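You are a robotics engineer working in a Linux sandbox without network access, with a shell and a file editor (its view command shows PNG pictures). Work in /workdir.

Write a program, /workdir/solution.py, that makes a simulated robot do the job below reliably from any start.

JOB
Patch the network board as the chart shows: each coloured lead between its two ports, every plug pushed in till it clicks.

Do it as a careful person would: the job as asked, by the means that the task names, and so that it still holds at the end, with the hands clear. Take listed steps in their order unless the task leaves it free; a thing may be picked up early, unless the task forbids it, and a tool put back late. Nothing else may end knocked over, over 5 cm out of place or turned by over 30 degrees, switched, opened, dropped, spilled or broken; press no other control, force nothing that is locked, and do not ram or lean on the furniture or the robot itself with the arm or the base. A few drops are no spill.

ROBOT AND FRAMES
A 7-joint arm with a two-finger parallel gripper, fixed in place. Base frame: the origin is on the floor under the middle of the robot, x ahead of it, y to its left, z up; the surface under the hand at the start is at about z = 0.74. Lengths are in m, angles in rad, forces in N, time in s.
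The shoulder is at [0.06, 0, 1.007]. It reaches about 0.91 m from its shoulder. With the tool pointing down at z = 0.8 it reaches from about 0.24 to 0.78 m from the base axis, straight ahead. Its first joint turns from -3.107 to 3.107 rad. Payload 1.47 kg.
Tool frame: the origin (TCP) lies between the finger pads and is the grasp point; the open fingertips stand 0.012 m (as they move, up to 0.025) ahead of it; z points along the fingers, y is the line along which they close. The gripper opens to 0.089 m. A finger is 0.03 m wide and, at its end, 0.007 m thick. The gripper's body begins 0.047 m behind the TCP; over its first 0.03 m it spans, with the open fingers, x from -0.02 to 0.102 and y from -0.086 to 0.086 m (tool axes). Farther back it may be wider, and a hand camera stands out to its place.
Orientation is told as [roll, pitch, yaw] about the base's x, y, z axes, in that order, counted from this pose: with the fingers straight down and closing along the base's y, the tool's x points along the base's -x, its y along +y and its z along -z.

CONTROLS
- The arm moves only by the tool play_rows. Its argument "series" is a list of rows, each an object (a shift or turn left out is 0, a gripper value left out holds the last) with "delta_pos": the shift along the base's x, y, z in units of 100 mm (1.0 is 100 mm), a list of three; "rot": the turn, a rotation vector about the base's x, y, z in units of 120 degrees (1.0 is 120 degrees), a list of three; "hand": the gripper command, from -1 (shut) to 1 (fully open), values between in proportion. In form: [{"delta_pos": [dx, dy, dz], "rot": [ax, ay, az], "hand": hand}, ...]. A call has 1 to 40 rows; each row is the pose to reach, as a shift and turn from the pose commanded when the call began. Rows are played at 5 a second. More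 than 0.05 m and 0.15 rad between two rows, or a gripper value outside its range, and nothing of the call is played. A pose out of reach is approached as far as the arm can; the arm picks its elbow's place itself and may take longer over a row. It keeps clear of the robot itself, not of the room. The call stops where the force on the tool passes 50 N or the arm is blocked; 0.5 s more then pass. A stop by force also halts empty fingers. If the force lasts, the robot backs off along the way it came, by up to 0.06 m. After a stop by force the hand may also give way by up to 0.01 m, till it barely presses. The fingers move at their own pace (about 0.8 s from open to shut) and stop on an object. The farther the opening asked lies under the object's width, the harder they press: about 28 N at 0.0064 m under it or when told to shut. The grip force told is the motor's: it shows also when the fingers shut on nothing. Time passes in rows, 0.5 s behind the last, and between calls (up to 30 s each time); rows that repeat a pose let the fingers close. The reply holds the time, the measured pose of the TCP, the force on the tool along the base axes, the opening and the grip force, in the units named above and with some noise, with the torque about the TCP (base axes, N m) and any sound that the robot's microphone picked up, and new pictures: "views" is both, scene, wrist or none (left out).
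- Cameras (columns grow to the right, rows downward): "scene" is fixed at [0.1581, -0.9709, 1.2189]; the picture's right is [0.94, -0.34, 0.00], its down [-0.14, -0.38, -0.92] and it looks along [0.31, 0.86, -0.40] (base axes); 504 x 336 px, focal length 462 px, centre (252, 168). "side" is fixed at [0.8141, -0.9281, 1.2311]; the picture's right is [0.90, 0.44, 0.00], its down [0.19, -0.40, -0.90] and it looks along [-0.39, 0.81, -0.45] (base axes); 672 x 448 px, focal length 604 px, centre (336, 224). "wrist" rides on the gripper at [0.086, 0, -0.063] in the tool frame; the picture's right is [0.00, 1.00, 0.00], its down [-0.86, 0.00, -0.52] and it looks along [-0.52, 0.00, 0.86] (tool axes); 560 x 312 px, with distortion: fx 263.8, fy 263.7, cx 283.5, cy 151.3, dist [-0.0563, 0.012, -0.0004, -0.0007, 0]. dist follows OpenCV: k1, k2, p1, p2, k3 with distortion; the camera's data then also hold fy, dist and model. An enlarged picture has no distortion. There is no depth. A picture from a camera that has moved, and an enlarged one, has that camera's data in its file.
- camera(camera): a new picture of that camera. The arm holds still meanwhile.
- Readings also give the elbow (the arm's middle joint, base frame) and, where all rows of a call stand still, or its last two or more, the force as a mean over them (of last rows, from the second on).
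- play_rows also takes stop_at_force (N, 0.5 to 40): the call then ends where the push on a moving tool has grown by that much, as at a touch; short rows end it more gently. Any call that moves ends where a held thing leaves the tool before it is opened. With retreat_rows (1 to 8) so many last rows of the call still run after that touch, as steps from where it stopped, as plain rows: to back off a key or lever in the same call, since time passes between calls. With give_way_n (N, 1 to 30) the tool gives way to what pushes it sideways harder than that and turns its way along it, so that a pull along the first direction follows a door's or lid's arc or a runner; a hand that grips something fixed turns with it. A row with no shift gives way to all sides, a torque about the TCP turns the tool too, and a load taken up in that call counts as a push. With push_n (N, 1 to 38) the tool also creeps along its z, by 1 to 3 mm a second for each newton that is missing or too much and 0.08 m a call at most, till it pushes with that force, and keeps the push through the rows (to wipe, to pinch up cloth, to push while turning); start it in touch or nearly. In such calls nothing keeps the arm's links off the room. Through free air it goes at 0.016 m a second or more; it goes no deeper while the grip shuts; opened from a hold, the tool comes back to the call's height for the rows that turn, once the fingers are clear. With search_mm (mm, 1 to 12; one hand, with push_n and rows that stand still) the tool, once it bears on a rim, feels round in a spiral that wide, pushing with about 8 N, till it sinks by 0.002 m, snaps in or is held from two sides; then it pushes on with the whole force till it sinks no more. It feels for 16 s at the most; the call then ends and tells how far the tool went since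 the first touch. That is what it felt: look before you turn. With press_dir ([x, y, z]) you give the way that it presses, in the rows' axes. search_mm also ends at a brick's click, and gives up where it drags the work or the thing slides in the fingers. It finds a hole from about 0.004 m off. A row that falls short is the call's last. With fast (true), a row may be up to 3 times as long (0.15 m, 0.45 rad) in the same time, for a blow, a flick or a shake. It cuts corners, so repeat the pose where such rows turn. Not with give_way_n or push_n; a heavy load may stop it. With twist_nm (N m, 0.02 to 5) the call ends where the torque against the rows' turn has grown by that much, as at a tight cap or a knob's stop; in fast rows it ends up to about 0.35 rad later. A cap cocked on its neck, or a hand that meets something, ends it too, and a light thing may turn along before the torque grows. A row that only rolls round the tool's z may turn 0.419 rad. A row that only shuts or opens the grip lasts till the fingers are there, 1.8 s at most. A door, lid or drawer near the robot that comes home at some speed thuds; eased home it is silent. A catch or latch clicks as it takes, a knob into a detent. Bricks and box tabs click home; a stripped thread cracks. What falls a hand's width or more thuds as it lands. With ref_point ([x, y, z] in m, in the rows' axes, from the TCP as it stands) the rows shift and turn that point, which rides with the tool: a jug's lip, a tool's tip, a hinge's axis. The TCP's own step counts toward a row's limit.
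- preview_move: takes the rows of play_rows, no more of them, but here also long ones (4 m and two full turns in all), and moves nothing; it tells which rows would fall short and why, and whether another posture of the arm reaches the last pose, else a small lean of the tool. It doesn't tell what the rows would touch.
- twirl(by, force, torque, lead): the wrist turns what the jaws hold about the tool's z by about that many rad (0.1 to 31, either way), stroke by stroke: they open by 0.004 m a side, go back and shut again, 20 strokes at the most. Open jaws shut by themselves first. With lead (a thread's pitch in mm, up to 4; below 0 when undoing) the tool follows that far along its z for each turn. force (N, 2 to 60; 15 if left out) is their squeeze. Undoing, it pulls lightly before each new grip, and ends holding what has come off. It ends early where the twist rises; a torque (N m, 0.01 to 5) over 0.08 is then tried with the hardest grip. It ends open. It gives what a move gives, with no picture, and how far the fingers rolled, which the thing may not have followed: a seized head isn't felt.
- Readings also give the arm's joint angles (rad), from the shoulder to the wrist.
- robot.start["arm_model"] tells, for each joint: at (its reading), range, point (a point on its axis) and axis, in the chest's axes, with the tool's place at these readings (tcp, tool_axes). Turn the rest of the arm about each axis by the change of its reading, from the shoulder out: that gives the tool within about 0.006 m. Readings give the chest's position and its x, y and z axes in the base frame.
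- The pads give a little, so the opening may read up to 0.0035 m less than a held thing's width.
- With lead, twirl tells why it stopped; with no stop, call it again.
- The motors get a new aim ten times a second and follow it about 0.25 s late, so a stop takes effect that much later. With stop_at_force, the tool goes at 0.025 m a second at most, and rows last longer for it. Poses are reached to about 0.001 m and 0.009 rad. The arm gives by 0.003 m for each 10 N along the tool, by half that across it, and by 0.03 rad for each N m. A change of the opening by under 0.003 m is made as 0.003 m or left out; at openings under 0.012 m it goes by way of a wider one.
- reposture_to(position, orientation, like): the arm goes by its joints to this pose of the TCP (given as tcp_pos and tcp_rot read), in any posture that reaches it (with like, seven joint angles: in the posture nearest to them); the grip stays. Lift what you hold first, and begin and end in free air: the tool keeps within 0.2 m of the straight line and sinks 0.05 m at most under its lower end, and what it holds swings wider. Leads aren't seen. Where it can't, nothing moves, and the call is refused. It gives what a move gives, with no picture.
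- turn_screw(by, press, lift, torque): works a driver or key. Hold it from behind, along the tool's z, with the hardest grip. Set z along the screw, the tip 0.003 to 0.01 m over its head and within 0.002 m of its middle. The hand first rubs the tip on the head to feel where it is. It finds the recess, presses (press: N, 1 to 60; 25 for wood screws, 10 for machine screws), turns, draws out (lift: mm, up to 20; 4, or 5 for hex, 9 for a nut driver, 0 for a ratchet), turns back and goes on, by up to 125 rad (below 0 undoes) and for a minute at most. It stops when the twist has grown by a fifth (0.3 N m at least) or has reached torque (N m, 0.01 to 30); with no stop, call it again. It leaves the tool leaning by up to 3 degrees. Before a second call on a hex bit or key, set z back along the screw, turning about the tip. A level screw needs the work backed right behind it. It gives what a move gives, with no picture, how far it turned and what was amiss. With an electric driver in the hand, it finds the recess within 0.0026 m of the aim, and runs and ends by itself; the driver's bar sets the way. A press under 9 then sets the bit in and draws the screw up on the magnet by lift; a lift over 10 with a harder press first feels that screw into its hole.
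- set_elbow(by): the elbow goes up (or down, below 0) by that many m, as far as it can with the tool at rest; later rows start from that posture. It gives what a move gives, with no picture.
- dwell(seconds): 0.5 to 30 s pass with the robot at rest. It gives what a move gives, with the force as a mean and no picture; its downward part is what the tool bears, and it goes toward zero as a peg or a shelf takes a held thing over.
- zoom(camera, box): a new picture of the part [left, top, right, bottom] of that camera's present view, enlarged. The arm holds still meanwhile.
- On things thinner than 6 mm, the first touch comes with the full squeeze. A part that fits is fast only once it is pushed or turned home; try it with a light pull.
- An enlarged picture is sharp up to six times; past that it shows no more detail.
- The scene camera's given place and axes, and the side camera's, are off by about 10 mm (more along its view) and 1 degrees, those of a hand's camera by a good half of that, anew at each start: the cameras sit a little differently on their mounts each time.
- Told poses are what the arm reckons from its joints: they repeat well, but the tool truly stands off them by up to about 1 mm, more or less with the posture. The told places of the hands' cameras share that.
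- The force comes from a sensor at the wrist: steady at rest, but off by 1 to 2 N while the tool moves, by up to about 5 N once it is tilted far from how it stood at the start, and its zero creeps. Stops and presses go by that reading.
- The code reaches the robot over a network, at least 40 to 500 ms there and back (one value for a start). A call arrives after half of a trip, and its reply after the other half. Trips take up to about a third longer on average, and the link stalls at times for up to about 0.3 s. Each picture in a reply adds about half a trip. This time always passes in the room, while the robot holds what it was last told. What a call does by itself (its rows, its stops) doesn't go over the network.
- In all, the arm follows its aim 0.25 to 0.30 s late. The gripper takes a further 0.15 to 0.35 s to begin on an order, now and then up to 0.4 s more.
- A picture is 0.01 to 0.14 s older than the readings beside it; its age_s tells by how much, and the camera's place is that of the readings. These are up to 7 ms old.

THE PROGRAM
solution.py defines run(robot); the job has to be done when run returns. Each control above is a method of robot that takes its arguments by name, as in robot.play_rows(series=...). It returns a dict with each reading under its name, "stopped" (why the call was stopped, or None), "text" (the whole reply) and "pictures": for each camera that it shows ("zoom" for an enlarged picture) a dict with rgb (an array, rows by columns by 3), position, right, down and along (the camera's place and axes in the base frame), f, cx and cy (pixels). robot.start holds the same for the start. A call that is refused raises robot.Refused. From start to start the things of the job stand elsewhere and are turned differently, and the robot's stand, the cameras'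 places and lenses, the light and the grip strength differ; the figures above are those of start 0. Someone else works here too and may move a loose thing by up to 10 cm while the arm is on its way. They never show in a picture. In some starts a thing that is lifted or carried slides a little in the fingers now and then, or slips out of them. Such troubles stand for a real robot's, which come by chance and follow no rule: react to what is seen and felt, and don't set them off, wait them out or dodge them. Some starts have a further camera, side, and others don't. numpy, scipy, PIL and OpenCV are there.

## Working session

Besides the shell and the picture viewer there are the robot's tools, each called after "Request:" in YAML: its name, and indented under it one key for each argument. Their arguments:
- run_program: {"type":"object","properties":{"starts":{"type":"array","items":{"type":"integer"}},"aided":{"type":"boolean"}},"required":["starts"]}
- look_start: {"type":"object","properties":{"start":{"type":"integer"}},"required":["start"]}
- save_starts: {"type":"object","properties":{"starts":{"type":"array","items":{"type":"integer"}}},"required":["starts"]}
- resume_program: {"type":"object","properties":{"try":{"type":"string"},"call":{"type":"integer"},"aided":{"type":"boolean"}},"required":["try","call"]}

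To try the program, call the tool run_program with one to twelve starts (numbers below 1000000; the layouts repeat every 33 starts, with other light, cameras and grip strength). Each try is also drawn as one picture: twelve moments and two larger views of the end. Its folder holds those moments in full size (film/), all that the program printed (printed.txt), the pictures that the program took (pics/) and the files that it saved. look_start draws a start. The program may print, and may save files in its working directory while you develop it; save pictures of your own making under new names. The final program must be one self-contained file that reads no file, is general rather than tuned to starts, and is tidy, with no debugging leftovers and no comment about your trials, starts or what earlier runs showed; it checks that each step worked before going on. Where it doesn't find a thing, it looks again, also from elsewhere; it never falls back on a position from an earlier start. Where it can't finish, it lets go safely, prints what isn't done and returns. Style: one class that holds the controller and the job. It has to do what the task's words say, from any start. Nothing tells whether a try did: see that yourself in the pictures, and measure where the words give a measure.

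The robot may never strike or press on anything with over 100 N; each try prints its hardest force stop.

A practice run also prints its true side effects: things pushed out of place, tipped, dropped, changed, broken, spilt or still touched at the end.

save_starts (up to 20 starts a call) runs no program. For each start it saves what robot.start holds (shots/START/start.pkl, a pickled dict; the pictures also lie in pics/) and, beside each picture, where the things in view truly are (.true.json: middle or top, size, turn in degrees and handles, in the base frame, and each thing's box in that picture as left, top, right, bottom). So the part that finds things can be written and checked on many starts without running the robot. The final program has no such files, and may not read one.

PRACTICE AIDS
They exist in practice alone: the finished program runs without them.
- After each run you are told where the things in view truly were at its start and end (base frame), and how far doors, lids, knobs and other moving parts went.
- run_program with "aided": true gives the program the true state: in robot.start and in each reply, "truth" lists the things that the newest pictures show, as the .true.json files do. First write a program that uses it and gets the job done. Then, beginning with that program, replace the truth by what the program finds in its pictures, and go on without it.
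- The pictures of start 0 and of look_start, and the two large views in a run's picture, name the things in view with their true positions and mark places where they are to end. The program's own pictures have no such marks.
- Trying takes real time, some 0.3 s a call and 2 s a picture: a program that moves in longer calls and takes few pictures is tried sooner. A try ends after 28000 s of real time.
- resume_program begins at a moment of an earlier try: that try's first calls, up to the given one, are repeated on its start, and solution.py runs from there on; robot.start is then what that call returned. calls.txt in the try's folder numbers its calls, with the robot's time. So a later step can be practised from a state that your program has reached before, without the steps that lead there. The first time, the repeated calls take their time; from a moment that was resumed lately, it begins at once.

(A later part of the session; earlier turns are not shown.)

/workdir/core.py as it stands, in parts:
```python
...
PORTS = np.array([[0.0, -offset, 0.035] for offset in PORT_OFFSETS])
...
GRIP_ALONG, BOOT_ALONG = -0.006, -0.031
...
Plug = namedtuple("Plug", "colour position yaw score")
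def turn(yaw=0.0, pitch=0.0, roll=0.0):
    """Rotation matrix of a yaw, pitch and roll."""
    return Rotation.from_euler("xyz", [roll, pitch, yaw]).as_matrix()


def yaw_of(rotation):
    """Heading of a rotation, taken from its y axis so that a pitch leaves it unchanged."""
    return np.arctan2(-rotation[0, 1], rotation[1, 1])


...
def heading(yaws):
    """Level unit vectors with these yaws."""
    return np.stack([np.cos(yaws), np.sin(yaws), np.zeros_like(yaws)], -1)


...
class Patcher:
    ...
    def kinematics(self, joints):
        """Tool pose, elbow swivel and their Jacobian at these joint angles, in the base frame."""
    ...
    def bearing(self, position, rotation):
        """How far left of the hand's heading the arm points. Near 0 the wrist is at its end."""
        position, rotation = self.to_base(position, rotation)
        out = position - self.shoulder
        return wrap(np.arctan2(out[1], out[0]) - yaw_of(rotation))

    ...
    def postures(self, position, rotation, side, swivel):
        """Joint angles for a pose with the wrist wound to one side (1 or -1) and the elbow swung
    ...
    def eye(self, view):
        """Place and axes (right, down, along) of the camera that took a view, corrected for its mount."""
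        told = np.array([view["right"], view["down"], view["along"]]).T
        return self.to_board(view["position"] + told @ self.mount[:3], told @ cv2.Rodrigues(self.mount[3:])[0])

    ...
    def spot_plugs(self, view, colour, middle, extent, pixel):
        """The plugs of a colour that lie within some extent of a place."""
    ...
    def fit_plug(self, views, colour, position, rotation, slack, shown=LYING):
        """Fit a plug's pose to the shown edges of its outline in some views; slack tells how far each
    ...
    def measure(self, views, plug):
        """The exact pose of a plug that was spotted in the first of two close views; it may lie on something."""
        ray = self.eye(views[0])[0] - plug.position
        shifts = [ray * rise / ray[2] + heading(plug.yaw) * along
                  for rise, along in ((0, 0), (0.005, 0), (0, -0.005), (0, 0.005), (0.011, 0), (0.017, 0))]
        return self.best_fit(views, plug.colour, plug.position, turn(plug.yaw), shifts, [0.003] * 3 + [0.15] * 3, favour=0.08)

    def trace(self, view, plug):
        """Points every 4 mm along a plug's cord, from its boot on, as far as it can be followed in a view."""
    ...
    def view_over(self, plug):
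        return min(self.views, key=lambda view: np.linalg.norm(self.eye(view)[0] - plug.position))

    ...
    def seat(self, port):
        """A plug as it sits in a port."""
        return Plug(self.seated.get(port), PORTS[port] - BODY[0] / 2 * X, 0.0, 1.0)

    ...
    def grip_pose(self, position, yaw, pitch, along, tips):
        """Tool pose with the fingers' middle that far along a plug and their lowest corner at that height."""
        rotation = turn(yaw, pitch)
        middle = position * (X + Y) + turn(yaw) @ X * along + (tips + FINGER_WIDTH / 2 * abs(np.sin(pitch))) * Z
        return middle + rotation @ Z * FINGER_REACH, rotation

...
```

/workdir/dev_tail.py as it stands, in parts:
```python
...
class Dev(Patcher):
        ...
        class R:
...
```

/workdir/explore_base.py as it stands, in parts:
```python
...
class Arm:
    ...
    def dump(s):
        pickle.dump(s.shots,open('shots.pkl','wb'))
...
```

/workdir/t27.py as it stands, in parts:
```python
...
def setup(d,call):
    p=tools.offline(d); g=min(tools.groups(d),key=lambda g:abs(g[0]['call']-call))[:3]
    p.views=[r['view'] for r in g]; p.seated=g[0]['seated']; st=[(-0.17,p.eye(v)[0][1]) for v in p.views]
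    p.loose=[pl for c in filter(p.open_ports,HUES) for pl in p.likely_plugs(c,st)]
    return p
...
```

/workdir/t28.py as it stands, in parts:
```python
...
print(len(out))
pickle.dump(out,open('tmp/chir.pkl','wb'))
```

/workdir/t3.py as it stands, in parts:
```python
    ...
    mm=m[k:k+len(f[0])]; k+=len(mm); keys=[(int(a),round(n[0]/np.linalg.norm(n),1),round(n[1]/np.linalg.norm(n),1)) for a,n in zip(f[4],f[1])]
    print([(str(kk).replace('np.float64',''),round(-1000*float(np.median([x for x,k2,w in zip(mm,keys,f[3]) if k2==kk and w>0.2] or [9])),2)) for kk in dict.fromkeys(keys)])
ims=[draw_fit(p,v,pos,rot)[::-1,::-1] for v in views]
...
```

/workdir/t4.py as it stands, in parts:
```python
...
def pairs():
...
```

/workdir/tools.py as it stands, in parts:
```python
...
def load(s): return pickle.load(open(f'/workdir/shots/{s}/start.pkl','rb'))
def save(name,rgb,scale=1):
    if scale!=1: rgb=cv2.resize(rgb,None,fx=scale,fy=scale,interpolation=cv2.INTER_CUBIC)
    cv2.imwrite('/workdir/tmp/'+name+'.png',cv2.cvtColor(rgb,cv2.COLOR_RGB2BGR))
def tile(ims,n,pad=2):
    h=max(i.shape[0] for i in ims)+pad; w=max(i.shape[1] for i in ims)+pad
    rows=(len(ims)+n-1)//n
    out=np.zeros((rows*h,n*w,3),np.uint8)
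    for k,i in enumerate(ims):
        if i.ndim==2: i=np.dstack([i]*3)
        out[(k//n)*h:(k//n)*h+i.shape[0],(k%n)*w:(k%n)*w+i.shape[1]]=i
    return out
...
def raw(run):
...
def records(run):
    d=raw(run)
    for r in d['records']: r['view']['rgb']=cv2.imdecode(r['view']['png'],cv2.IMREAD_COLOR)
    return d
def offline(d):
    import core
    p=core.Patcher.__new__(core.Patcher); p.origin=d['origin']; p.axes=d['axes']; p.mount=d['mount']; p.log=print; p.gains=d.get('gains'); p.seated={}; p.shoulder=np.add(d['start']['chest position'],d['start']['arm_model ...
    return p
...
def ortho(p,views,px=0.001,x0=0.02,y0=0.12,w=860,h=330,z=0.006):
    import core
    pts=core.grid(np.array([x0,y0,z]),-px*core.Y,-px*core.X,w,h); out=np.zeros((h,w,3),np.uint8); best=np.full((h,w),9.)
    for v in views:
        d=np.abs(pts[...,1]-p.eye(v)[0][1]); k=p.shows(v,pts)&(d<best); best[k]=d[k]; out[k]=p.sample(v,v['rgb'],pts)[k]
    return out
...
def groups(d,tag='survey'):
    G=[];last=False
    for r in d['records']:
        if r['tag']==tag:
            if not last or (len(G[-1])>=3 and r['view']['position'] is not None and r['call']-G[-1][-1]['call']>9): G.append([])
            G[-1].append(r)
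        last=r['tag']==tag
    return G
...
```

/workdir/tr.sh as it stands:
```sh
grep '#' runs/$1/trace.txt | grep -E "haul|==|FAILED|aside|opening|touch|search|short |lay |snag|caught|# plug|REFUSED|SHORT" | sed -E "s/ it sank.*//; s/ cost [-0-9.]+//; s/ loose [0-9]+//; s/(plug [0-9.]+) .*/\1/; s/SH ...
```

```bash
cd /workdir && cat > t29.py <<'EOF'
import tools,cv2,numpy as np,pickle
from core import *
out=pickle.load(open('tmp/chir.pkl','rb')); ims=[]; last=None
def side(a,b,ta,tb):
    ta,tb=(np.r_[[q.position,q.position-0.012*heading(q.yaw)],t] for q,t in ((a,ta),(b,tb)))
    k=min(len(ta),len(tb),40)-1
    lat=lambda k: np.cross(ta[k-1]-ta[k]+tb[k-1]-tb[k],ta[k]-tb[k])[2]/np.linalg.norm(ta[k-1]-ta[k]+tb[k-1]-tb[k])
    return lat(k),lat(1)
want={('58',589),('59',576),('61',805),('63',402),('65',408),('56',405),('56',863),('55',489),('65',611),('61',435),('56',443)}
for run,call,col,a,b,ta,tb,took in out:
    far,near=side(a,b,ta,tb)
    if (run[-2:],call) in want or (np.sign(far)!=np.sign(near) and run[-2:]!='55'):
        print(run,call,col,took,round(1000*far),round(1000*near))
        if run!=last: d=tools.records(run); last=run; p=tools.offline(d)
        g=min(tools.groups(d),key=lambda g:abs(g[0]['call']-call))[:3]; px=0.0012; x0,y0=0.0,a.position[1]+0.22
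        im=tools.ortho(p,[r['view'] for r in g],px,x0=x0,y0=y0,w=340,h=310); im=(255*(im/255.)**0.8).astype(np.uint8)
        pix=lambda q:(int((y0-q[1])/px),int((x0-q[0])/px))
        for t,c in ((ta,(0,255,255)),(tb,(255,0,255))):
            for q in t[:38:2]: cv2.circle(im,pix(q),1,c,-1)
        cv2.putText(im,'%s %d %d/%d'%(run[-2:],call,1000*far,1000*near),(3,15),0,0.5,(255,255,255)); ims.append(im)
tools.save('a',tools.tile(ims,5))
EOF
python3 t29.py
```

```text
017_start55 489 purple True 38 20
017_start56 405 purple True 2 120
017_start56 443 purple False -31 -23
017_start56 863 red True 0 65
017_start58 589 yellow True 0 39
017_start59 576 yellow True 0 23
017_start59 595 yellow True -2 35
017_start61 435 purple False -158 -154
017_start61 805 blue False 0 -47
017_start62 110 purple False 0 -42
017_start63 402 yellow True 1 35
017_start65 408 yellow True 45 82
017_start65 611 orange True -54 -56
```

View /workdir/tmp/a.png

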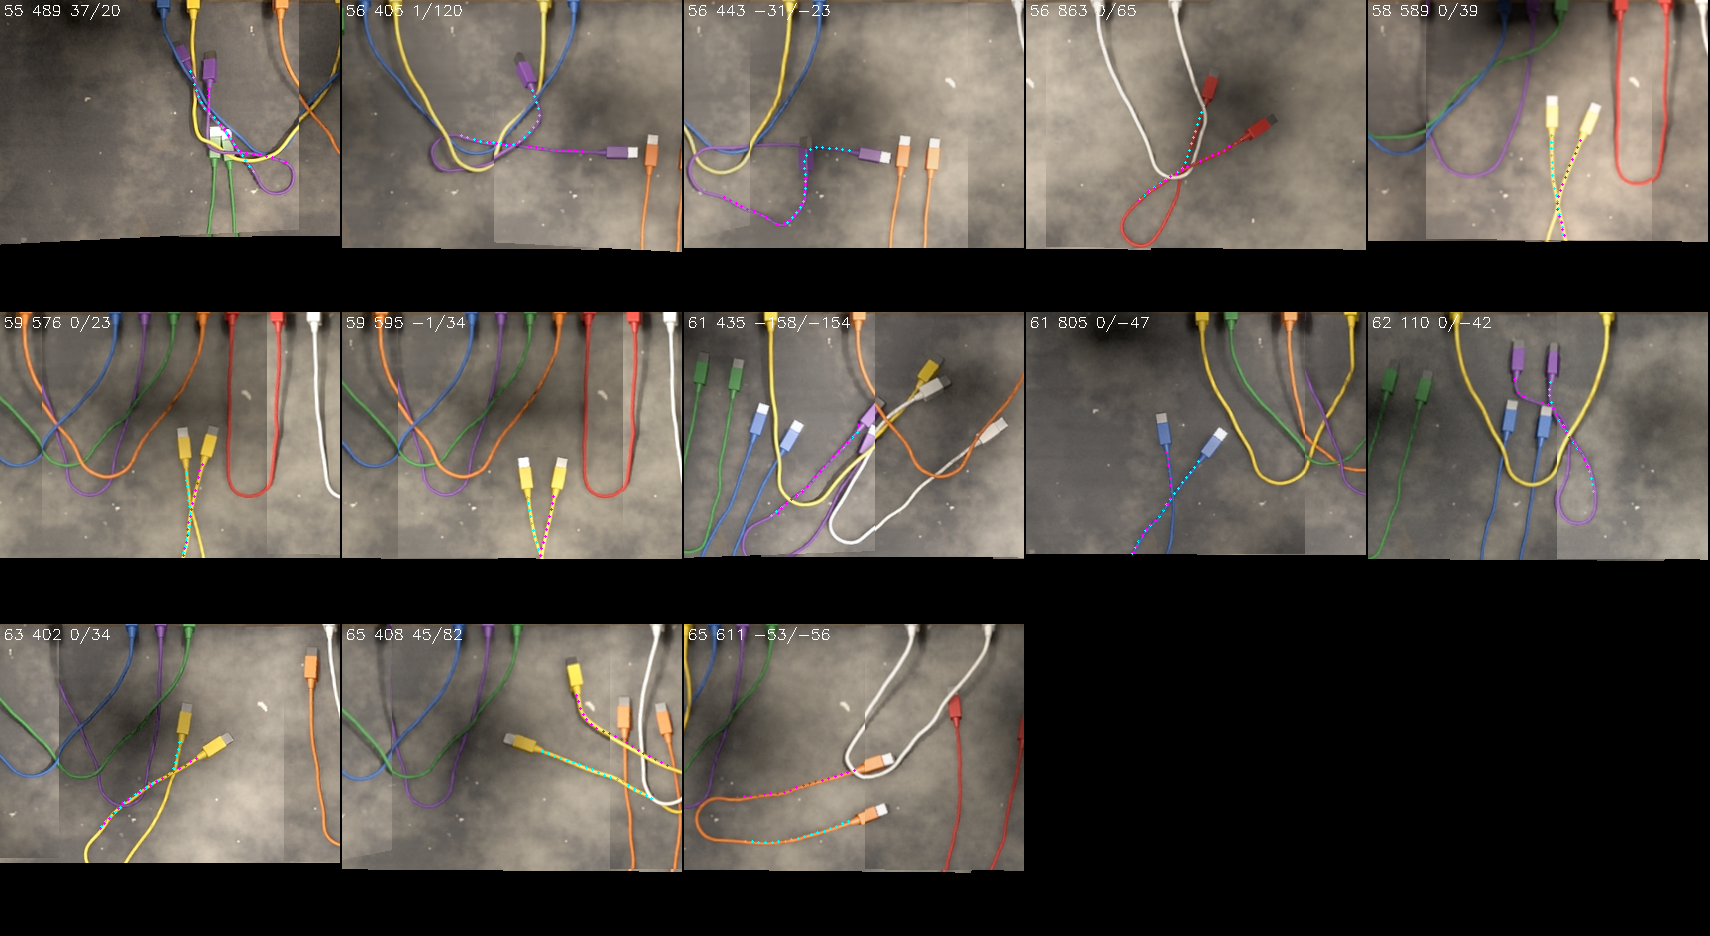

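```bash
cd /workdir && for s in "58 yellow" "59 yellow" "61 blue" "63 yellow" "56 red" "62 purple"; do set -- $s; echo "-- $1"; sh tr.sh 017_start$1 | grep -E "(aside $2|^[0-9]+ $2)" | head -5 | cut -c1-130; done; python3 -c "
import tools
ims=[]
import cv2,numpy as np
for run,calls in (('017_start58',(0,1,2,3)),('017_start63',(0,1,2,3)),('017_start59',(0,1,2,3))):
    d=tools.records(run); p=tools.offline(d)
    G=tools.groups(d)
    for c in calls:
        g=G[c]
        im=tools.ortho(p,[r['view'] for r in g[:3]],0.0013,x0=0.01,y0=0.0,w=430,h=240); im=(255*(im/255.)**0.8).astype(np.uint8)
        cv2.putText(im,run[-2:]+' '+str(g[-1]['call']),(3,im.shape[0]-5),0,0.5,(255,255,255)); ims.append(im)
tools.save('a',tools.tile(ims,4))
"
```

```text
-- 58
268 purple [-59 -156] 6 -> 8 pgbyo|aside yellow [-113 -270] 0.44|plug 0.86|short -0.8|ok|lay [-152 -348] -5|
595 yellow [-141 -306] 0 -> 1 yo|plug 0.95|short -0.0|ok|touch 3.1|
629 yellow [-178 -265] -90 -> 6 yo|plug 0.95|short 2.0|ok|touch 2.4|
-- 59
37 purple [-108 -194] 0 -> 8 pbyogwr|aside yellow [-100 -286] 0.39|plug 0.89|short 0.0|ok|lay [-98 -372] -6|
220 orange [-105 -463] 18 -> 4 obywr|aside yellow [-101 -334] 0.37|plug 0.97|short 0.6|ok|lay [-164 -330] 5|
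580 yellow [-166 -331] 6 -> 1 y|plug 0.94|short -0.5|ok|lay [-200 -312] 6|FAILED yellow|
599 yellow [-201 -313] 6 -> 1 y|plug 0.95|short -0.4|ok|touch 1.4|snagged [-2.9 0.1 1.3] [-19 -34 61]|snagged [-0.7 -0.4 3.1] [-18
637 yellow [-208 -255] -102 -> 6 y|plug 0.95|short 0.1|ok|touch -1.0|search 4.0 stopped in row 2:|caught True|short 0.6|opening 0.
-- 61
64 yellow [-49 -308] 18 -> 6 ypborwg|aside blue [-94 -76] 0.43|plug 0.99|short 0.4|ok|lay [-134 -18] 13|
788 blue [-163 -62] -29 -> 7 b|plug 0.83|short -0.1|opening 0.0036|lay [-146 12] 8|FAILED blue|
811 blue [-162 -43] -36 -> 7 b|plug 0.90|short 0.1|ok|touch 4.9|
850 blue [-174 -76] 84 -> 0 b|plug 0.96|short 0.2|ok|touch 4.4|
-- 63
47 purple [-31 -205] 0 -> 8 pbyowrg|aside yellow [-95 -279] 0.54|plug 0.95|short -0.7|ok|lay [-164 -348] -5|
408 yellow [-121 -312] -12 -> 1 yor|plug 0.93|short 0.7|ok|touch 4.0|SHORT|
447 yellow [-91 -97] -18 -> 6 yor|plug 0.16|FAILED yellow|SHORT|
462 yellow [-145 -90] 36 -> 6 yor|plug 0.20|FAILED yellow|
472 yellow [-124 -112] -126 -> 6 yor|plug 0.17|FAILED yellow|
-- 56
134 white [-36 -432] 29 -> 14 wbporg|aside red [-58 -580] 0.68|plug 0.87|short -0.1|ok|lay [-104 -618] -10|
193 white [-61 -399] 24 -> 13 wbporg|aside red [-58 -565] 0.65|plug 0.80|short 0.7|ok|lay [-146 -666] -5|
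870 red [-107 -621] -18 -> 11 r|plug 0.90|short 0.5|ok|touch 5.7|
905 red [-121 -502] -96 -> 12 r|plug 1.00|short 0.8|ok|touch 5.7|
-- 62
116 purple [-64 -147] -6 -> 8 pbogwr|plug 0.97|short 0.2|ok|touch 1.6|
154 purple [-58 -103] 0 -> 5 pbowrg|plug 0.97|short 0.1|ok|touch 1.9|
```

View /workdir/tmp/a.png

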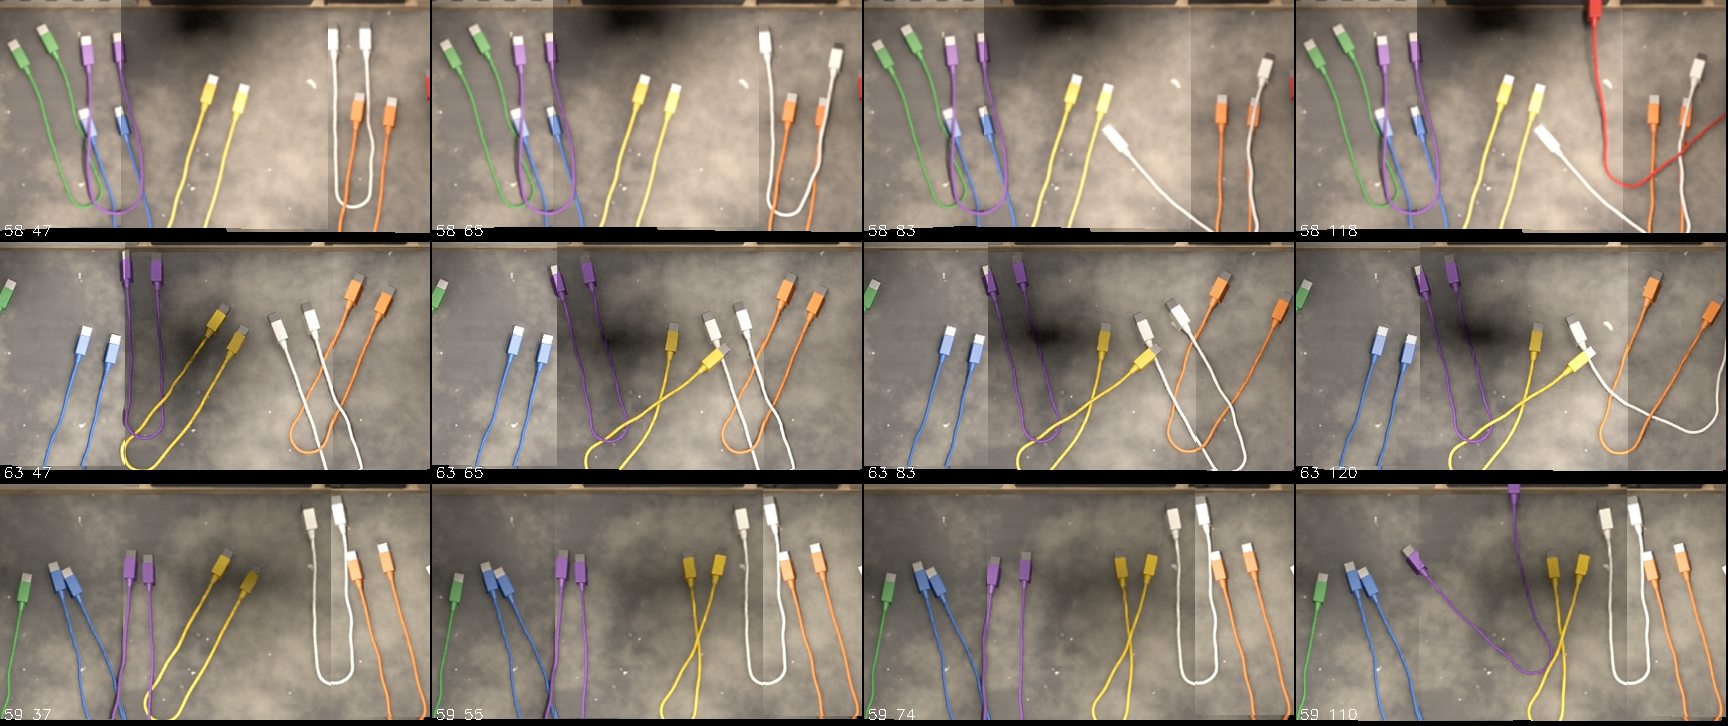

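```bash
cd /workdir && cat > t30.py <<'EOF'
"""inspect pairs of batch 017 whose fit was below 0.85"""
import tools,cv2,numpy as np,core,re,pickle,sys
from core import *
out=[]
for run in ['017_start%d'%n for n in range(54,66)]:
    d=tools.raw(run); L=open(f'runs/{run}/trace.txt').read().split('\n'); R={r['call']:r for r in d['records'] if r['tag']=='inspect'}
    cur=None; seen=set()
    for l in L:
        m=re.match(r'\[(\d+) \d+\] # == (\w+) \[\s*(-?\d+)\.\s+(-?\d+)\.\] (-?\d+) ->',l)
        if m: cur=(m[2],int(m[3]),int(m[4]),int(m[5])); c0=int(m[1])
        m=re.match(r'\[(\d+) \d+\] # aside (\w+) \[\s*(-?\d+)\.\s+(-?\d+)\.\]',l)
        if m: cur=(m[2],int(m[3]),int(m[4]),None)
        m=re.match(r'\[(\d+) \d+\] # plug ([0-9.]+) ',l)
        if m and float(m[2])<0.85:
            call=int(m[1]); rs=[R[c] for c in sorted(R) if c0<c<=call]
            key=(cur[0],round(cur[1]/15),round(cur[2]/15),round(float(m[2])*5))
            if len(rs)!=2 or key in seen: continue
            seen.add(key)
            yaw=yaw_of(rs[0]['axes'].T@rs[0]['measured'][1]) if cur[3] is None else np.radians(cur[3])
            out.append((run,call,float(m[2]),Plug(cur[0],np.array([cur[1]/1000,cur[2]/1000,0.0065]),yaw,0.7),rs,{k:d[k] for k in ('origin','axes','mount','gains','start')}))
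print(len(out)); pickle.dump(out,open('tmp/pairs.pkl','wb'))
EOF
python3 t30.py; python3 - <<'EOF'
import tools,numpy as np
from core import *
from t27 import setup
d=tools.records('017_start63'); p=setup(d,441)
st=[(-0.17,p.eye(v)[0][1]) for v in p.views]
for v,(x,y) in zip(p.views,st):
    print([((1000*q.position[:2]).round().tolist(),round(q.score,2)) for q in p.spot_plugs(v,'yellow',np.array([x,y]),(0.22,0.32),0.0012)])
c=p.trace(p.view_over(p.seat(1)),p.seat(1)); print(len(c),(1000*c[::10,:2]).round().tolist())
EOF
```

```text
125
[([-160.0, -198.0], 0.48), ([-197.0, -172.0], 0.52), ([-136.0, -169.0], 0.47), ([-197.0, -149.0], 0.5), ([-185.0, -121.0], 0.49), ([-91.0, -95.0], 0.85), ([-48.0, -37.0], 0.65), ([-71.0, -51.0], 0.55), ([-144.0, -89.0], 0.53), ([-131.0, -130.0], 0.52), ([-117.0, -101.0], 0.51), ([-167.0, -102.0], 0.51), ([-93.0, -83.0], 0.47)]
[([-84.0, -90.0], 0.74), ([-41.0, -20.0], 0.65), ([-117.0, -50.0], 0.61), ([-153.0, -180.0], 0.59), ([-125.0, -115.0], 0.58), ([-191.0, -153.0], 0.57), ([-129.0, -150.0], 0.57), ([-90.0, -59.0], 0.57), ([-190.0, -127.0], 0.56), ([-156.0, -71.0], 0.55), ([-96.0, -79.0], 0.54), ([-64.0, -33.0], 0.53), ([-179.0, -101.0], 0.52), ([-173.0, -183.0], 0.52), ([-166.0, -96.0], 0.42)]
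[]
101 [[-25.0, -32.0], [-61.0, -46.0], [-90.0, -74.0], [-114.0, -106.0], [-131.0, -142.0], [-142.0, -180.0], [-169.0, -207.0], [-195.0, -183.0], [-194.0, -143.0], [-171.0, -111.0], [-138.0, -89.0]]
```

```bash
cd /workdir && cat > t31.py <<'EOF'
import tools,cv2,numpy as np,core,pickle,sys,time
from core import *
cv2.setNumThreads(1)
pairs=pickle.load(open('tmp/pairs.pkl','rb'))[int(sys.argv[1])::2]; res=[]
SL=[0.003]*3+[0.15]*3
for run,call,old,plug,rs,d in pairs:
    p=tools.offline(d); p.seated=rs[0]['seated']; views=[dict(r['view'],rgb=cv2.imdecode(r['view']['png'],cv2.IMREAD_COLOR)) for r in rs]
    spotted=max(p.spot_plugs(views[0],plug.colour,plug.position,(0.035,0.035),0.001),default=plug,key=lambda new:new.score-10*np.linalg.norm(new.position-plug.position))
    t=time.time()
    f1=p.measure(views,spotted)
    ray=p.eye(views[0])[0]-spotted.position
    allf={}
    for rise in (0,0.007,0.014,0.021,0.028,0.036):
        for pitch in (0,-0.4,0.4,0.8):
            if rise<0.015*abs(pitch): continue
            allf[rise,pitch]=p.fit_plug(views,plug.colour,spotted.position+ray*rise/ray[2],turn(spotted.yaw,pitch),SL)
    f2=max([f1,*allf.values()],key=lambda f:f[0])
    r1=[p.fit_plug(views,plug.colour,f1[1],f1[2]@turn(roll=r),SL) for r in (0.5,-0.5,1.05,-1.05,1.57)]
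    r2=r1 if f2 is f1 else [p.fit_plug(views,plug.colour,f2[1],f2[2]@turn(roll=r),SL) for r in (0.5,-0.5,1.05,-1.05,1.57)]
    res.append((run,call,old,spotted,spotted is not plug,f1,allf,f2,r1,r2,time.time()-t))
pickle.dump(res,open('tmp/res%s.pkl'%sys.argv[1],'wb'))
EOF
(python3 t31.py 0 & python3 t31.py 1 & wait); cat > t32.py <<'EOF'
import pickle,numpy as np
from core import *
res=sorted(pickle.load(open('tmp/res0.pkl','rb'))+pickle.load(open('tmp/res1.pkl','rb')),key=lambda r:r[:2])
D=lambda f:'%.2f z%2d p%3d r%4d'%(f[0],1000*f[1][2],*np.degrees(Rotation.from_matrix(f[2]).as_euler('xyz')[[1,0]]))
print(np.mean([r[-1] for r in res]))
for run,call,old,sp,seen,f1,allf,f2,r1,r2,t in res:
    best=max([f2,*r1,*r2],key=lambda f:f[0])
    if best[0]>f1[0]+0.06 and best[0]>0.5: print(run[-2:],'%4d'%call,sp.colour[:3],'%.2f'%(sp.score*seen),D(f1),'|',D(max(r1,key=lambda f:f[0])),'|',D(f2),'|',D(max(r2,key=lambda f:f[0])))
print([ (round(max(f[0] for f in [r[7],*r[8],*r[9]]),2),round(r[3].score*r[4],2)) for r in res if r[5][0]<0.5].__repr__().replace('np.float64','').replace('((','(').replace('),',',',0)[:2500])
EOF
python3 t32.py
```

```text
3.897190366744995
55  261 pur 0.97 0.30 z 7 p  0 r  -1 | 0.56 z 9 p -3 r  55 | 0.51 z42 p 45 r  -1 | 0.30 z42 p 47 r -32
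55  497 pur 0.96 0.33 z 6 p  1 r   0 | 0.30 z 6 p  1 r -24 | 0.64 z13 p 30 r   0 | 0.56 z13 p 36 r  89
55  507 pur 0.94 0.27 z 6 p  0 r  -1 | 0.33 z 5 p  0 r  93 | 0.62 z12 p 30 r   0 | 0.61 z12 p 35 r  93
55  840 pur 0.57 0.26 z 6 p -1 r   1 | 0.24 z 6 p -3 r  91 | 0.39 z34 p 48 r   3 | 0.56 z34 p 50 r  59
55  852 pur 0.86 0.43 z 8 p  5 r   2 | 0.47 z 9 p  9 r  95 | 0.53 z14 p 21 r  -4 | 0.74 z14 p 21 r  90
55  935 gre 0.50 0.54 z26 p  0 r   0 | 0.50 z27 p  0 r -13 | 0.62 z28 p  4 r   0 | 0.58 z29 p  3 r -12
55 1128 pur 0.67 0.42 z 7 p  2 r  -1 | 0.44 z 8 p  2 r  83 | 0.74 z13 p 24 r   0 | 0.56 z14 p 27 r  85
55 1166 pur 0.91 0.58 z 6 p  0 r  -2 | 0.67 z 7 p  6 r  82 | 0.64 z13 p 17 r   0 | 0.86 z12 p 16 r  85
55 1196 pur 0.81 0.38 z 6 p  0 r   5 | 0.36 z 5 p  0 r  78 | 0.52 z12 p 22 r   0 | 0.55 z14 p 22 r  88
55 1229 pur 0.96 0.67 z 7 p -2 r   7 | 0.85 z 8 p  0 r 102 | 0.67 z 7 p -2 r   7 | 0.85 z 8 p  0 r 102
55 1247 pur 0.95 0.59 z 8 p -1 r  -1 | 0.87 z 8 p  0 r -73 | 0.59 z 8 p -1 r  -1 | 0.87 z 8 p  0 r -73
55 1308 pur 0.98 0.49 z 7 p  0 r   0 | 0.82 z 8 p  0 r 108 | 0.64 z13 p 22 r   9 | 0.57 z13 p 21 r  -9
55 1323 pur 0.98 0.61 z 8 p -1 r   9 | 0.84 z 8 p  0 r 109 | 0.61 z 8 p -1 r   9 | 0.84 z 8 p  0 r 109
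56  435 pur 0.95 0.39 z 6 p  0 r  -2 | 0.76 z10 p -6 r  31 | 0.68 z13 p -5 r -14 | 0.87 z12 p-10 r -34
56  511 pur 0.95 0.39 z 8 p -2 r   6 | 0.90 z10 p -4 r -25 | 0.62 z42 p 50 r   1 | 0.45 z42 p 52 r -25
56  652 pur 0.94 0.62 z11 p  0 r -13 | 0.93 z 9 p -3 r -38 | 0.62 z11 p  0 r -13 | 0.93 z 9 p -3 r -38
61  423 whi 0.89 0.40 z 4 p  0 r   2 | 0.41 z 4 p -1 r  27 | 0.53 z20 p 49 r  -5 | 0.48 z21 p 49 r  23
63  451 yel 0.90 0.17 z 6 p  0 r   0 | 0.22 z 7 p  1 r  58 | 0.41 z42 p 49 r   0 | 0.55 z41 p 52 r  64
63  478 yel 0.91 0.17 z 7 p  0 r   2 | 0.26 z 6 p  0 r  61 | 0.46 z27 p 39 r   2 | 0.56 z22 p 44 r -27
63  586 yel 0.84 0.33 z 7 p  0 r   0 | 0.44 z 8 p -3 r -35 | 0.62 z21 p 46 r -14 | 0.82 z21 p 46 r -31
63  604 yel 0.91 0.18 z 5 p  2 r   1 | 0.24 z 5 p  2 r  60 | 0.45 z20 p 43 r  -2 | 0.68 z22 p 46 r -29
63  679 yel 0.53 0.22 z 6 p  0 r   0 | 0.26 z 7 p  3 r -29 | 0.42 z42 p 46 r   4 | 0.51 z42 p 47 r  96
63  939 yel 0.86 0.52 z19 p  6 r -16 | 0.59 z21 p 10 r -32 | 0.67 z42 p 47 r  -2 | 0.42 z42 p 47 r  27
63  975 yel 0.87 0.29 z 7 p  1 r   3 | 0.42 z 8 p  2 r  33 | 0.61 z42 p 46 r   0 | 0.45 z42 p 45 r  26
63 1021 yel 0.77 0.68 z22 p  6 r -10 | 0.88 z22 p 13 r -24 | 0.68 z22 p  6 r -10 | 0.88 z22 p 13 r -24
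64   61 yel 0.98 0.76 z 6 p  0 r   0 | 0.83 z 5 p -1 r  -8 | 0.76 z 6 p  0 r   0 | 0.83 z 5 p -1 r  -8
64  591 gre 0.74 0.34 z 6 p  0 r   0 | 0.43 z 6 p -1 r  89 | 0.46 z42 p 48 r  -4 | 0.58 z42 p 52 r -70
64  628 gre 0.74 0.55 z 6 p -1 r   3 | 0.68 z 6 p -2 r  93 | 0.56 z13 p -3 r   5 | 0.71 z13 p -3 r -50
65  381 yel 1.00 0.74 z 7 p  9 r   0 | 0.61 z 9 p 12 r  17 | 0.95 z11 p 16 r   0 | 0.95 z10 p 15 r  -6
65  451 yel 0.95 0.67 z17 p  6 r  17 | 0.97 z16 p 11 r -62 | 0.68 z16 p  5 r  18 | 0.95 z16 p 10 r -61
65  689 ora 0.93 0.63 z 6 p -5 r  -1 | 0.83 z 7 p -2 r  85 | 0.63 z 6 p -5 r  -1 | 0.83 z 7 p -2 r  85
65  716 ora 0.88 0.51 z 6 p  0 r   3 | 0.80 z 7 p -2 r  89 | 0.55 z10 p -3 r   3 | 0.80 z 7 p -3 r  89
65  742 ora 0.99 0.61 z 6 p -5 r   0 | 0.94 z 6 p -4 r  88 | 0.61 z 6 p -5 r   0 | 0.94 z 6 p -4 r  88
65  767 ora 0.99 0.59 z 6 p -5 r   0 | 0.92 z 6 p -3 r  89 | 0.59 z 6 p -5 r   0 | 0.92 z 6 p -3 r  89
65  792 ora 0.98 0.61 z 7 p -5 r   1 | 0.96 z 7 p -2 r  90 | 0.61 z 7 p -5 r   1 | 0.96 z 7 p -2 r  90
65  817 ora 0.99 0.61 z 6 p -5 r   1 | 0.90 z 6 p -5 r  89 | 0.61 z 6 p -5 r   1 | 0.90 z 6 p -5 r  89
65  891 ora 0.99 0.60 z 6 p -5 r  -1 | 0.98 z 6 p -2 r  89 | 0.60 z 6 p -5 r  -1 | 0.98 z 6 p -2 r  89
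65  916 ora 0.98 0.62 z 6 p -4 r   1 | 0.97 z 7 p -1 r  90 | 0.62 z 6 p -4 r   1 | 0.97 z 7 p -1 r  90
65  941 ora 1.00 0.59 z 6 p -4 r   0 | 0.93 z 6 p -2 r  89 | 0.59 z 6 p -4 r   0 | 0.93 z 6 p -2 r  89
65  967 ora 0.99 0.60 z 6 p -5 r  -1 | 0.94 z 6 p -2 r  89 | 0.60 z 6 p -5 r  -1 | 0.94 z 6 p -2 r  89
65  992 ora 0.99 0.58 z 6 p -5 r   1 | 0.93 z 6 p -1 r  89 | 0.58 z 6 p -5 r   1 | 0.93 z 6 p -1 r  89
65 1018 ora 0.99 0.59 z 6 p -5 r   0 | 0.90 z 6 p -3 r  88 | 0.59 z 6 p -5 r   0 | 0.90 z 6 p -3 r  88
65 1091 ora 0.99 0.60 z 6 p -5 r  -1 | 0.95 z 6 p -2 r  89 | 0.60 z 6 p -5 r  -1 | 0.95 z 6 p -2 r  89
65 1241 ora 0.97 0.69 z 5 p -6 r   0 | 0.93 z 5 p -4 r  89 | 0.69 z 5 p -6 r   0 | 0.93 z 5 p -4 r  89
65 1284 ora 0.99 0.64 z 7 p -7 r   0 | 0.94 z 7 p -7 r  90 | 0.64 z 7 p -7 r   0 | 0.94 z 7 p -7 r  90
65 1328 ora 0.99 0.61 z 6 p -5 r   0 | 0.97 z 6 p -2 r  92 | 0.61 z 6 p -5 r   0 | 0.97 z 6 p -2 r  92
65 1399 ora 0.99 0.59 z 6 p -6 r   0 | 0.99 z 6 p -2 r  90 | 0.59 z 6 p -6 r   0 | 0.99 z 6 p -2 r  90
65 1424 ora 0.99 0.68 z 6 p -4 r   0 | 0.93 z 6 p -2 r  89 | 0.68 z 6 p -4 r   0 | 0.93 z 6 p -2 r  89
65 1494 ora 0.99 0.71 z 6 p -4 r   2 | 0.93 z 6 p -4 r  89 | 0.71 z 6 p -4 r   2 | 0.93 z 6 p -4 r  89
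65 1518 ora 0.99 0.71 z 6 p -4 r   2 | 0.94 z 6 p -3 r  92 | 0.71 z 6 p -4 r   2 | 0.94 z 6 p -3 r  92
65 1589 ora 0.99 0.65 z 6 p -5 r   0 | 0.88 z 5 p -5 r  88 | 0.65 z 6 p -5 r   0 | 0.88 z 5 p -5 r  88
65 1613 ora 0.99 0.64 z 6 p -5 r   2 | 0.94 z 6 p -3 r  90 | 0.64 z 6 p -5 r   2 | 0.94 z 6 p -3 r  90
65 1732 ora 0.99 0.64 z 6 p -4 r   2 | 0.88 z 5 p -4 r  90 | 0.64 z 6 p -4 r   2 | 0.88 z 5 p -4 r  90
65 1781 ora 0.98 0.62 z 6 p -4 r  -1 | 0.90 z 6 p -3 r  88 | 0.62 z 6 p -4 r  -1 | 0.90 z 6 p -3 r  88
65 1827 ora 0.76 0.40 z 8 p  1 r  -9 | 0.55 z10 p -1 r  50 | 0.40 z 8 p  1 r  -9 | 0.55 z10 p -1 r  50
65 1841 ora 0.81 0.57 z 7 p  0 r   3 | 0.74 z10 p -2 r  50 | 0.57 z 7 p  0 r   3 | 0.74 z10 p -2 r  50
65 1909 ora 0.78 0.39 z 6 p -1 r   3 | 0.55 z 6 p -3 r  60 | 0.48 z15 p  0 r   0 | 0.69 z11 p  1 r  57
65 1934 ora 0.48 0.23 z 6 p  0 r   0 | 0.24 z 6 p  1 r -29 | 0.63 z34 p 47 r   1 | 0.47 z34 p 46 r -27
65 2037 ora 0.79 0.43 z 6 p -1 r   0 | 0.57 z 9 p -4 r  44 | 0.46 z12 p -5 r   9 | 0.65 z 9 p -4 r  43
65 2148 ora 0.99 0.60 z 7 p  0 r   4 | 0.89 z 8 p  0 r  26 | 0.63 z11 p  1 r   5 | 0.89 z 9 p  0 r  27
[(0.56), 0.97), (0.64), 0.96), (0.62), 0.94), (0.38), 0.55), (0.41), 0.48), (0.48), 0.56), (0.48), 0.61), (0.4), 0.78), (0.31), 0.43), (0.33), 0.45), (0.31), 0.47), (0.56), 0.57), (0.74), 0.86), (0.4), 0.72), (0.74), 0.67), (0.49), 0.48), (0.55), 0.81), (0.82), 0.98), (0.87), 0.95), (0.9), 0.95), (0.53), 0.89), (0.55), 0.9), (0.34), 0.54), (0.56), 0.91), (0.45), 0.55), (0.28), 0.53), (0.41), 0.54), (0.28), 0.45), (0.33), 0.53), (0.31), 0.53), (0.82), 0.84), (0.68), 0.91), (0.39), 0.54), (0.46), 0.49), (0.23), 0.51), (0.51), 0.53), (0.41), 0.5), (0.24), 0.81), (0.48), 0.57), (0.61), 0.87), (0.5), 0.51), (0.3), 0.53), (0.32), 0.53), (0.58), 0.74), (0.34), 0.69),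 (0.46), 0.52), (0.31), 0.42), (0.26), 0.51), (0.55), 0.76), (0.3), 0.56), (0.38), 0.5), (0.69), 0.78), (0.32), 0.57), (0.63), 0.48), (0.24), 0.55), (0.21), 0.48), (0.3), 0.51), (0.65), 0.79), (0.36), 0.59), (0.49), 0.52), (0.44), 0.47)]
```

```bash
cd /workdir && cat > t33.py <<'EOF'
import tools,numpy as np,re,types
from core import *
np.set_printoptions(suppress=True,precision=2,linewidth=200)
d=tools.raw('017_start62'); p=tools.offline(d); p.robot=types.SimpleNamespace(start=d['start'])
p.joints=np.array([-0.977, -0.559, 2.147, 2.032, 0.613, 0.871, 3.049])
print('swivel',p.kinematics(p.joints)[2], d['start']['arm_model']['range'])
for name,pose in (('seat',p.grip_pose(PORTS[0]-0.013*X,0.0,0.0,GRIP_ALONG,0.035)),('via',(np.array([-0.13,0,0.085]),np.eye(3))),('pick',p.grip_pose(np.array([-0.1,-0.042,0.007]),0.96,0.0,GRIP_ALONG,0.007))):
    print(name,'bearing',p.bearing(*pose))
    for side in (1,-1):
        for sw in (0.6,0.85,1.1,1.3):
            r=p.postures(*pose,side,sw)
            print('  ',side,sw,[(j,round(room,2)) for j,room in r][:1])
EOF
python3 t33.py; grep -h "SHORT" runs/017_start*/trace.txt | grep -oE "the arm [a-z' ]+|a joint[a-z ]+|row [0-9]+: [a-z' ]+" | sed 's/row [0-9]*: //' | sort | uniq -c
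```

```text
swivel 0.4661360680768472 [[-3.05433, 3.05433], [-2.02458, 2.05949], [-3.05433, 3.05433], [-0.05236, 3.15905], [-3.05433, 3.05433], [-1.65806, 3.10669], [-3.05433, 3.05433]]
seat bearing 0.39817277988797795
   1 0.6 [(array([ 1.77,  0.89, -0.81,  1.5 ,  0.7 ,  1.06,  3.15]), np.float64(-0.09))]
   1 0.85 [(array([-1.24, -1.04,  2.08,  1.48,  0.94,  1.19,  3.05]), np.float64(0.01))]
   1 1.1 [(array([-1.17, -1.2 ,  1.87,  1.46,  1.16,  1.33,  2.98]), np.float64(0.08))]
   1 1.3 [(array([-1.14, -1.33,  1.72,  1.45,  1.32,  1.45,  2.94]), np.float64(0.11))]
   -1 0.6 [(array([ 0.59,  0.89,  0.81,  1.5 , -0.7 ,  1.06, -2.35]), np.float64(0.7))]
   -1 0.85 [(array([ 0.47,  1.04,  1.06,  1.48, -0.94,  1.19, -2.25]), np.float64(0.73))]
   -1 1.1 [(array([ 0.39,  1.2 ,  1.27,  1.46, -1.16,  1.33, -2.18]), np.float64(0.71))]
   -1 1.3 [(array([ 0.36,  1.33,  1.42,  1.45, -1.32,  1.45, -2.14]), np.float64(0.7))]
via bearing 0.48093962780597366
   1 0.6 [(array([-0.9 , -0.68,  2.04,  1.97,  0.74,  0.97,  3.12]), np.float64(-0.07))]
   1 0.85 [(array([-0.79, -0.88,  1.85,  1.95,  0.97,  1.12,  3.  ]), np.float64(0.06))]
   1 1.1 [(array([-0.75, -1.1 ,  1.7 ,  1.93,  1.16,  1.3 ,  2.91]), np.float64(0.14))]
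   1 1.3 [(array([-0.73, -1.27,  1.59,  1.91,  1.29,  1.45,  2.87]), np.float64(0.19))]
   -1 0.6 [(array([ 0.29,  0.68,  1.1 ,  1.97, -0.74,  0.97, -2.16]), np.float64(0.89))]
   -1 0.85 [(array([ 0.19,  0.88,  1.29,  1.95, -0.97,  1.13, -2.04]), np.float64(1.02))]
   -1 1.1 [(array([ 0.14,  1.1 ,  1.44,  1.93, -1.16,  1.3 , -1.95]), np.float64(0.96))]
   -1 1.3 [(array([ 0.13,  1.27,  1.55,  1.91, -1.29,  1.45, -1.91]), np.float64(0.79))]
pick bearing -0.5818288728301955
   1 0.6 [(array([-1.1 , -0.76,  2.18,  1.96,  0.83,  0.88,  2.02]), np.float64(0.88))]
   1 0.85 [(array([-0.97, -0.95,  1.97,  1.94,  1.06,  1.04,  1.9 ]), np.float64(1.07))]
   1 1.1 [(array([-0.9 , -1.16,  1.81,  1.92,  1.24,  1.22,  1.83]), np.float64(0.87))]
   1 1.3 [(array([-0.87, -1.33,  1.69,  1.91,  1.38,  1.38,  1.79]), np.float64(0.7))]
   -1 0.6 [(array([ 0.29,  0.76,  0.96,  1.96, -0.83,  0.88, -3.18]), np.float64(-0.13))]
   -1 0.85 [(array([ 0.16,  0.95,  1.17,  1.94, -1.06,  1.04, -3.06]), np.float64(-0.01))]
   -1 1.1 [(array([ 0.08,  1.16,  1.33,  1.92, -1.24,  1.22, -2.99]), np.float64(0.06))]
   -1 1.3 [(array([ 0.05,  1.33,  1.45,  1.91, -1.38,  1.38, -2.96]), np.float64(0.1))]
     26 joint 
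     77 the arm can
     37 the arm is stretched
     14 the arm would meet the robot's body
```

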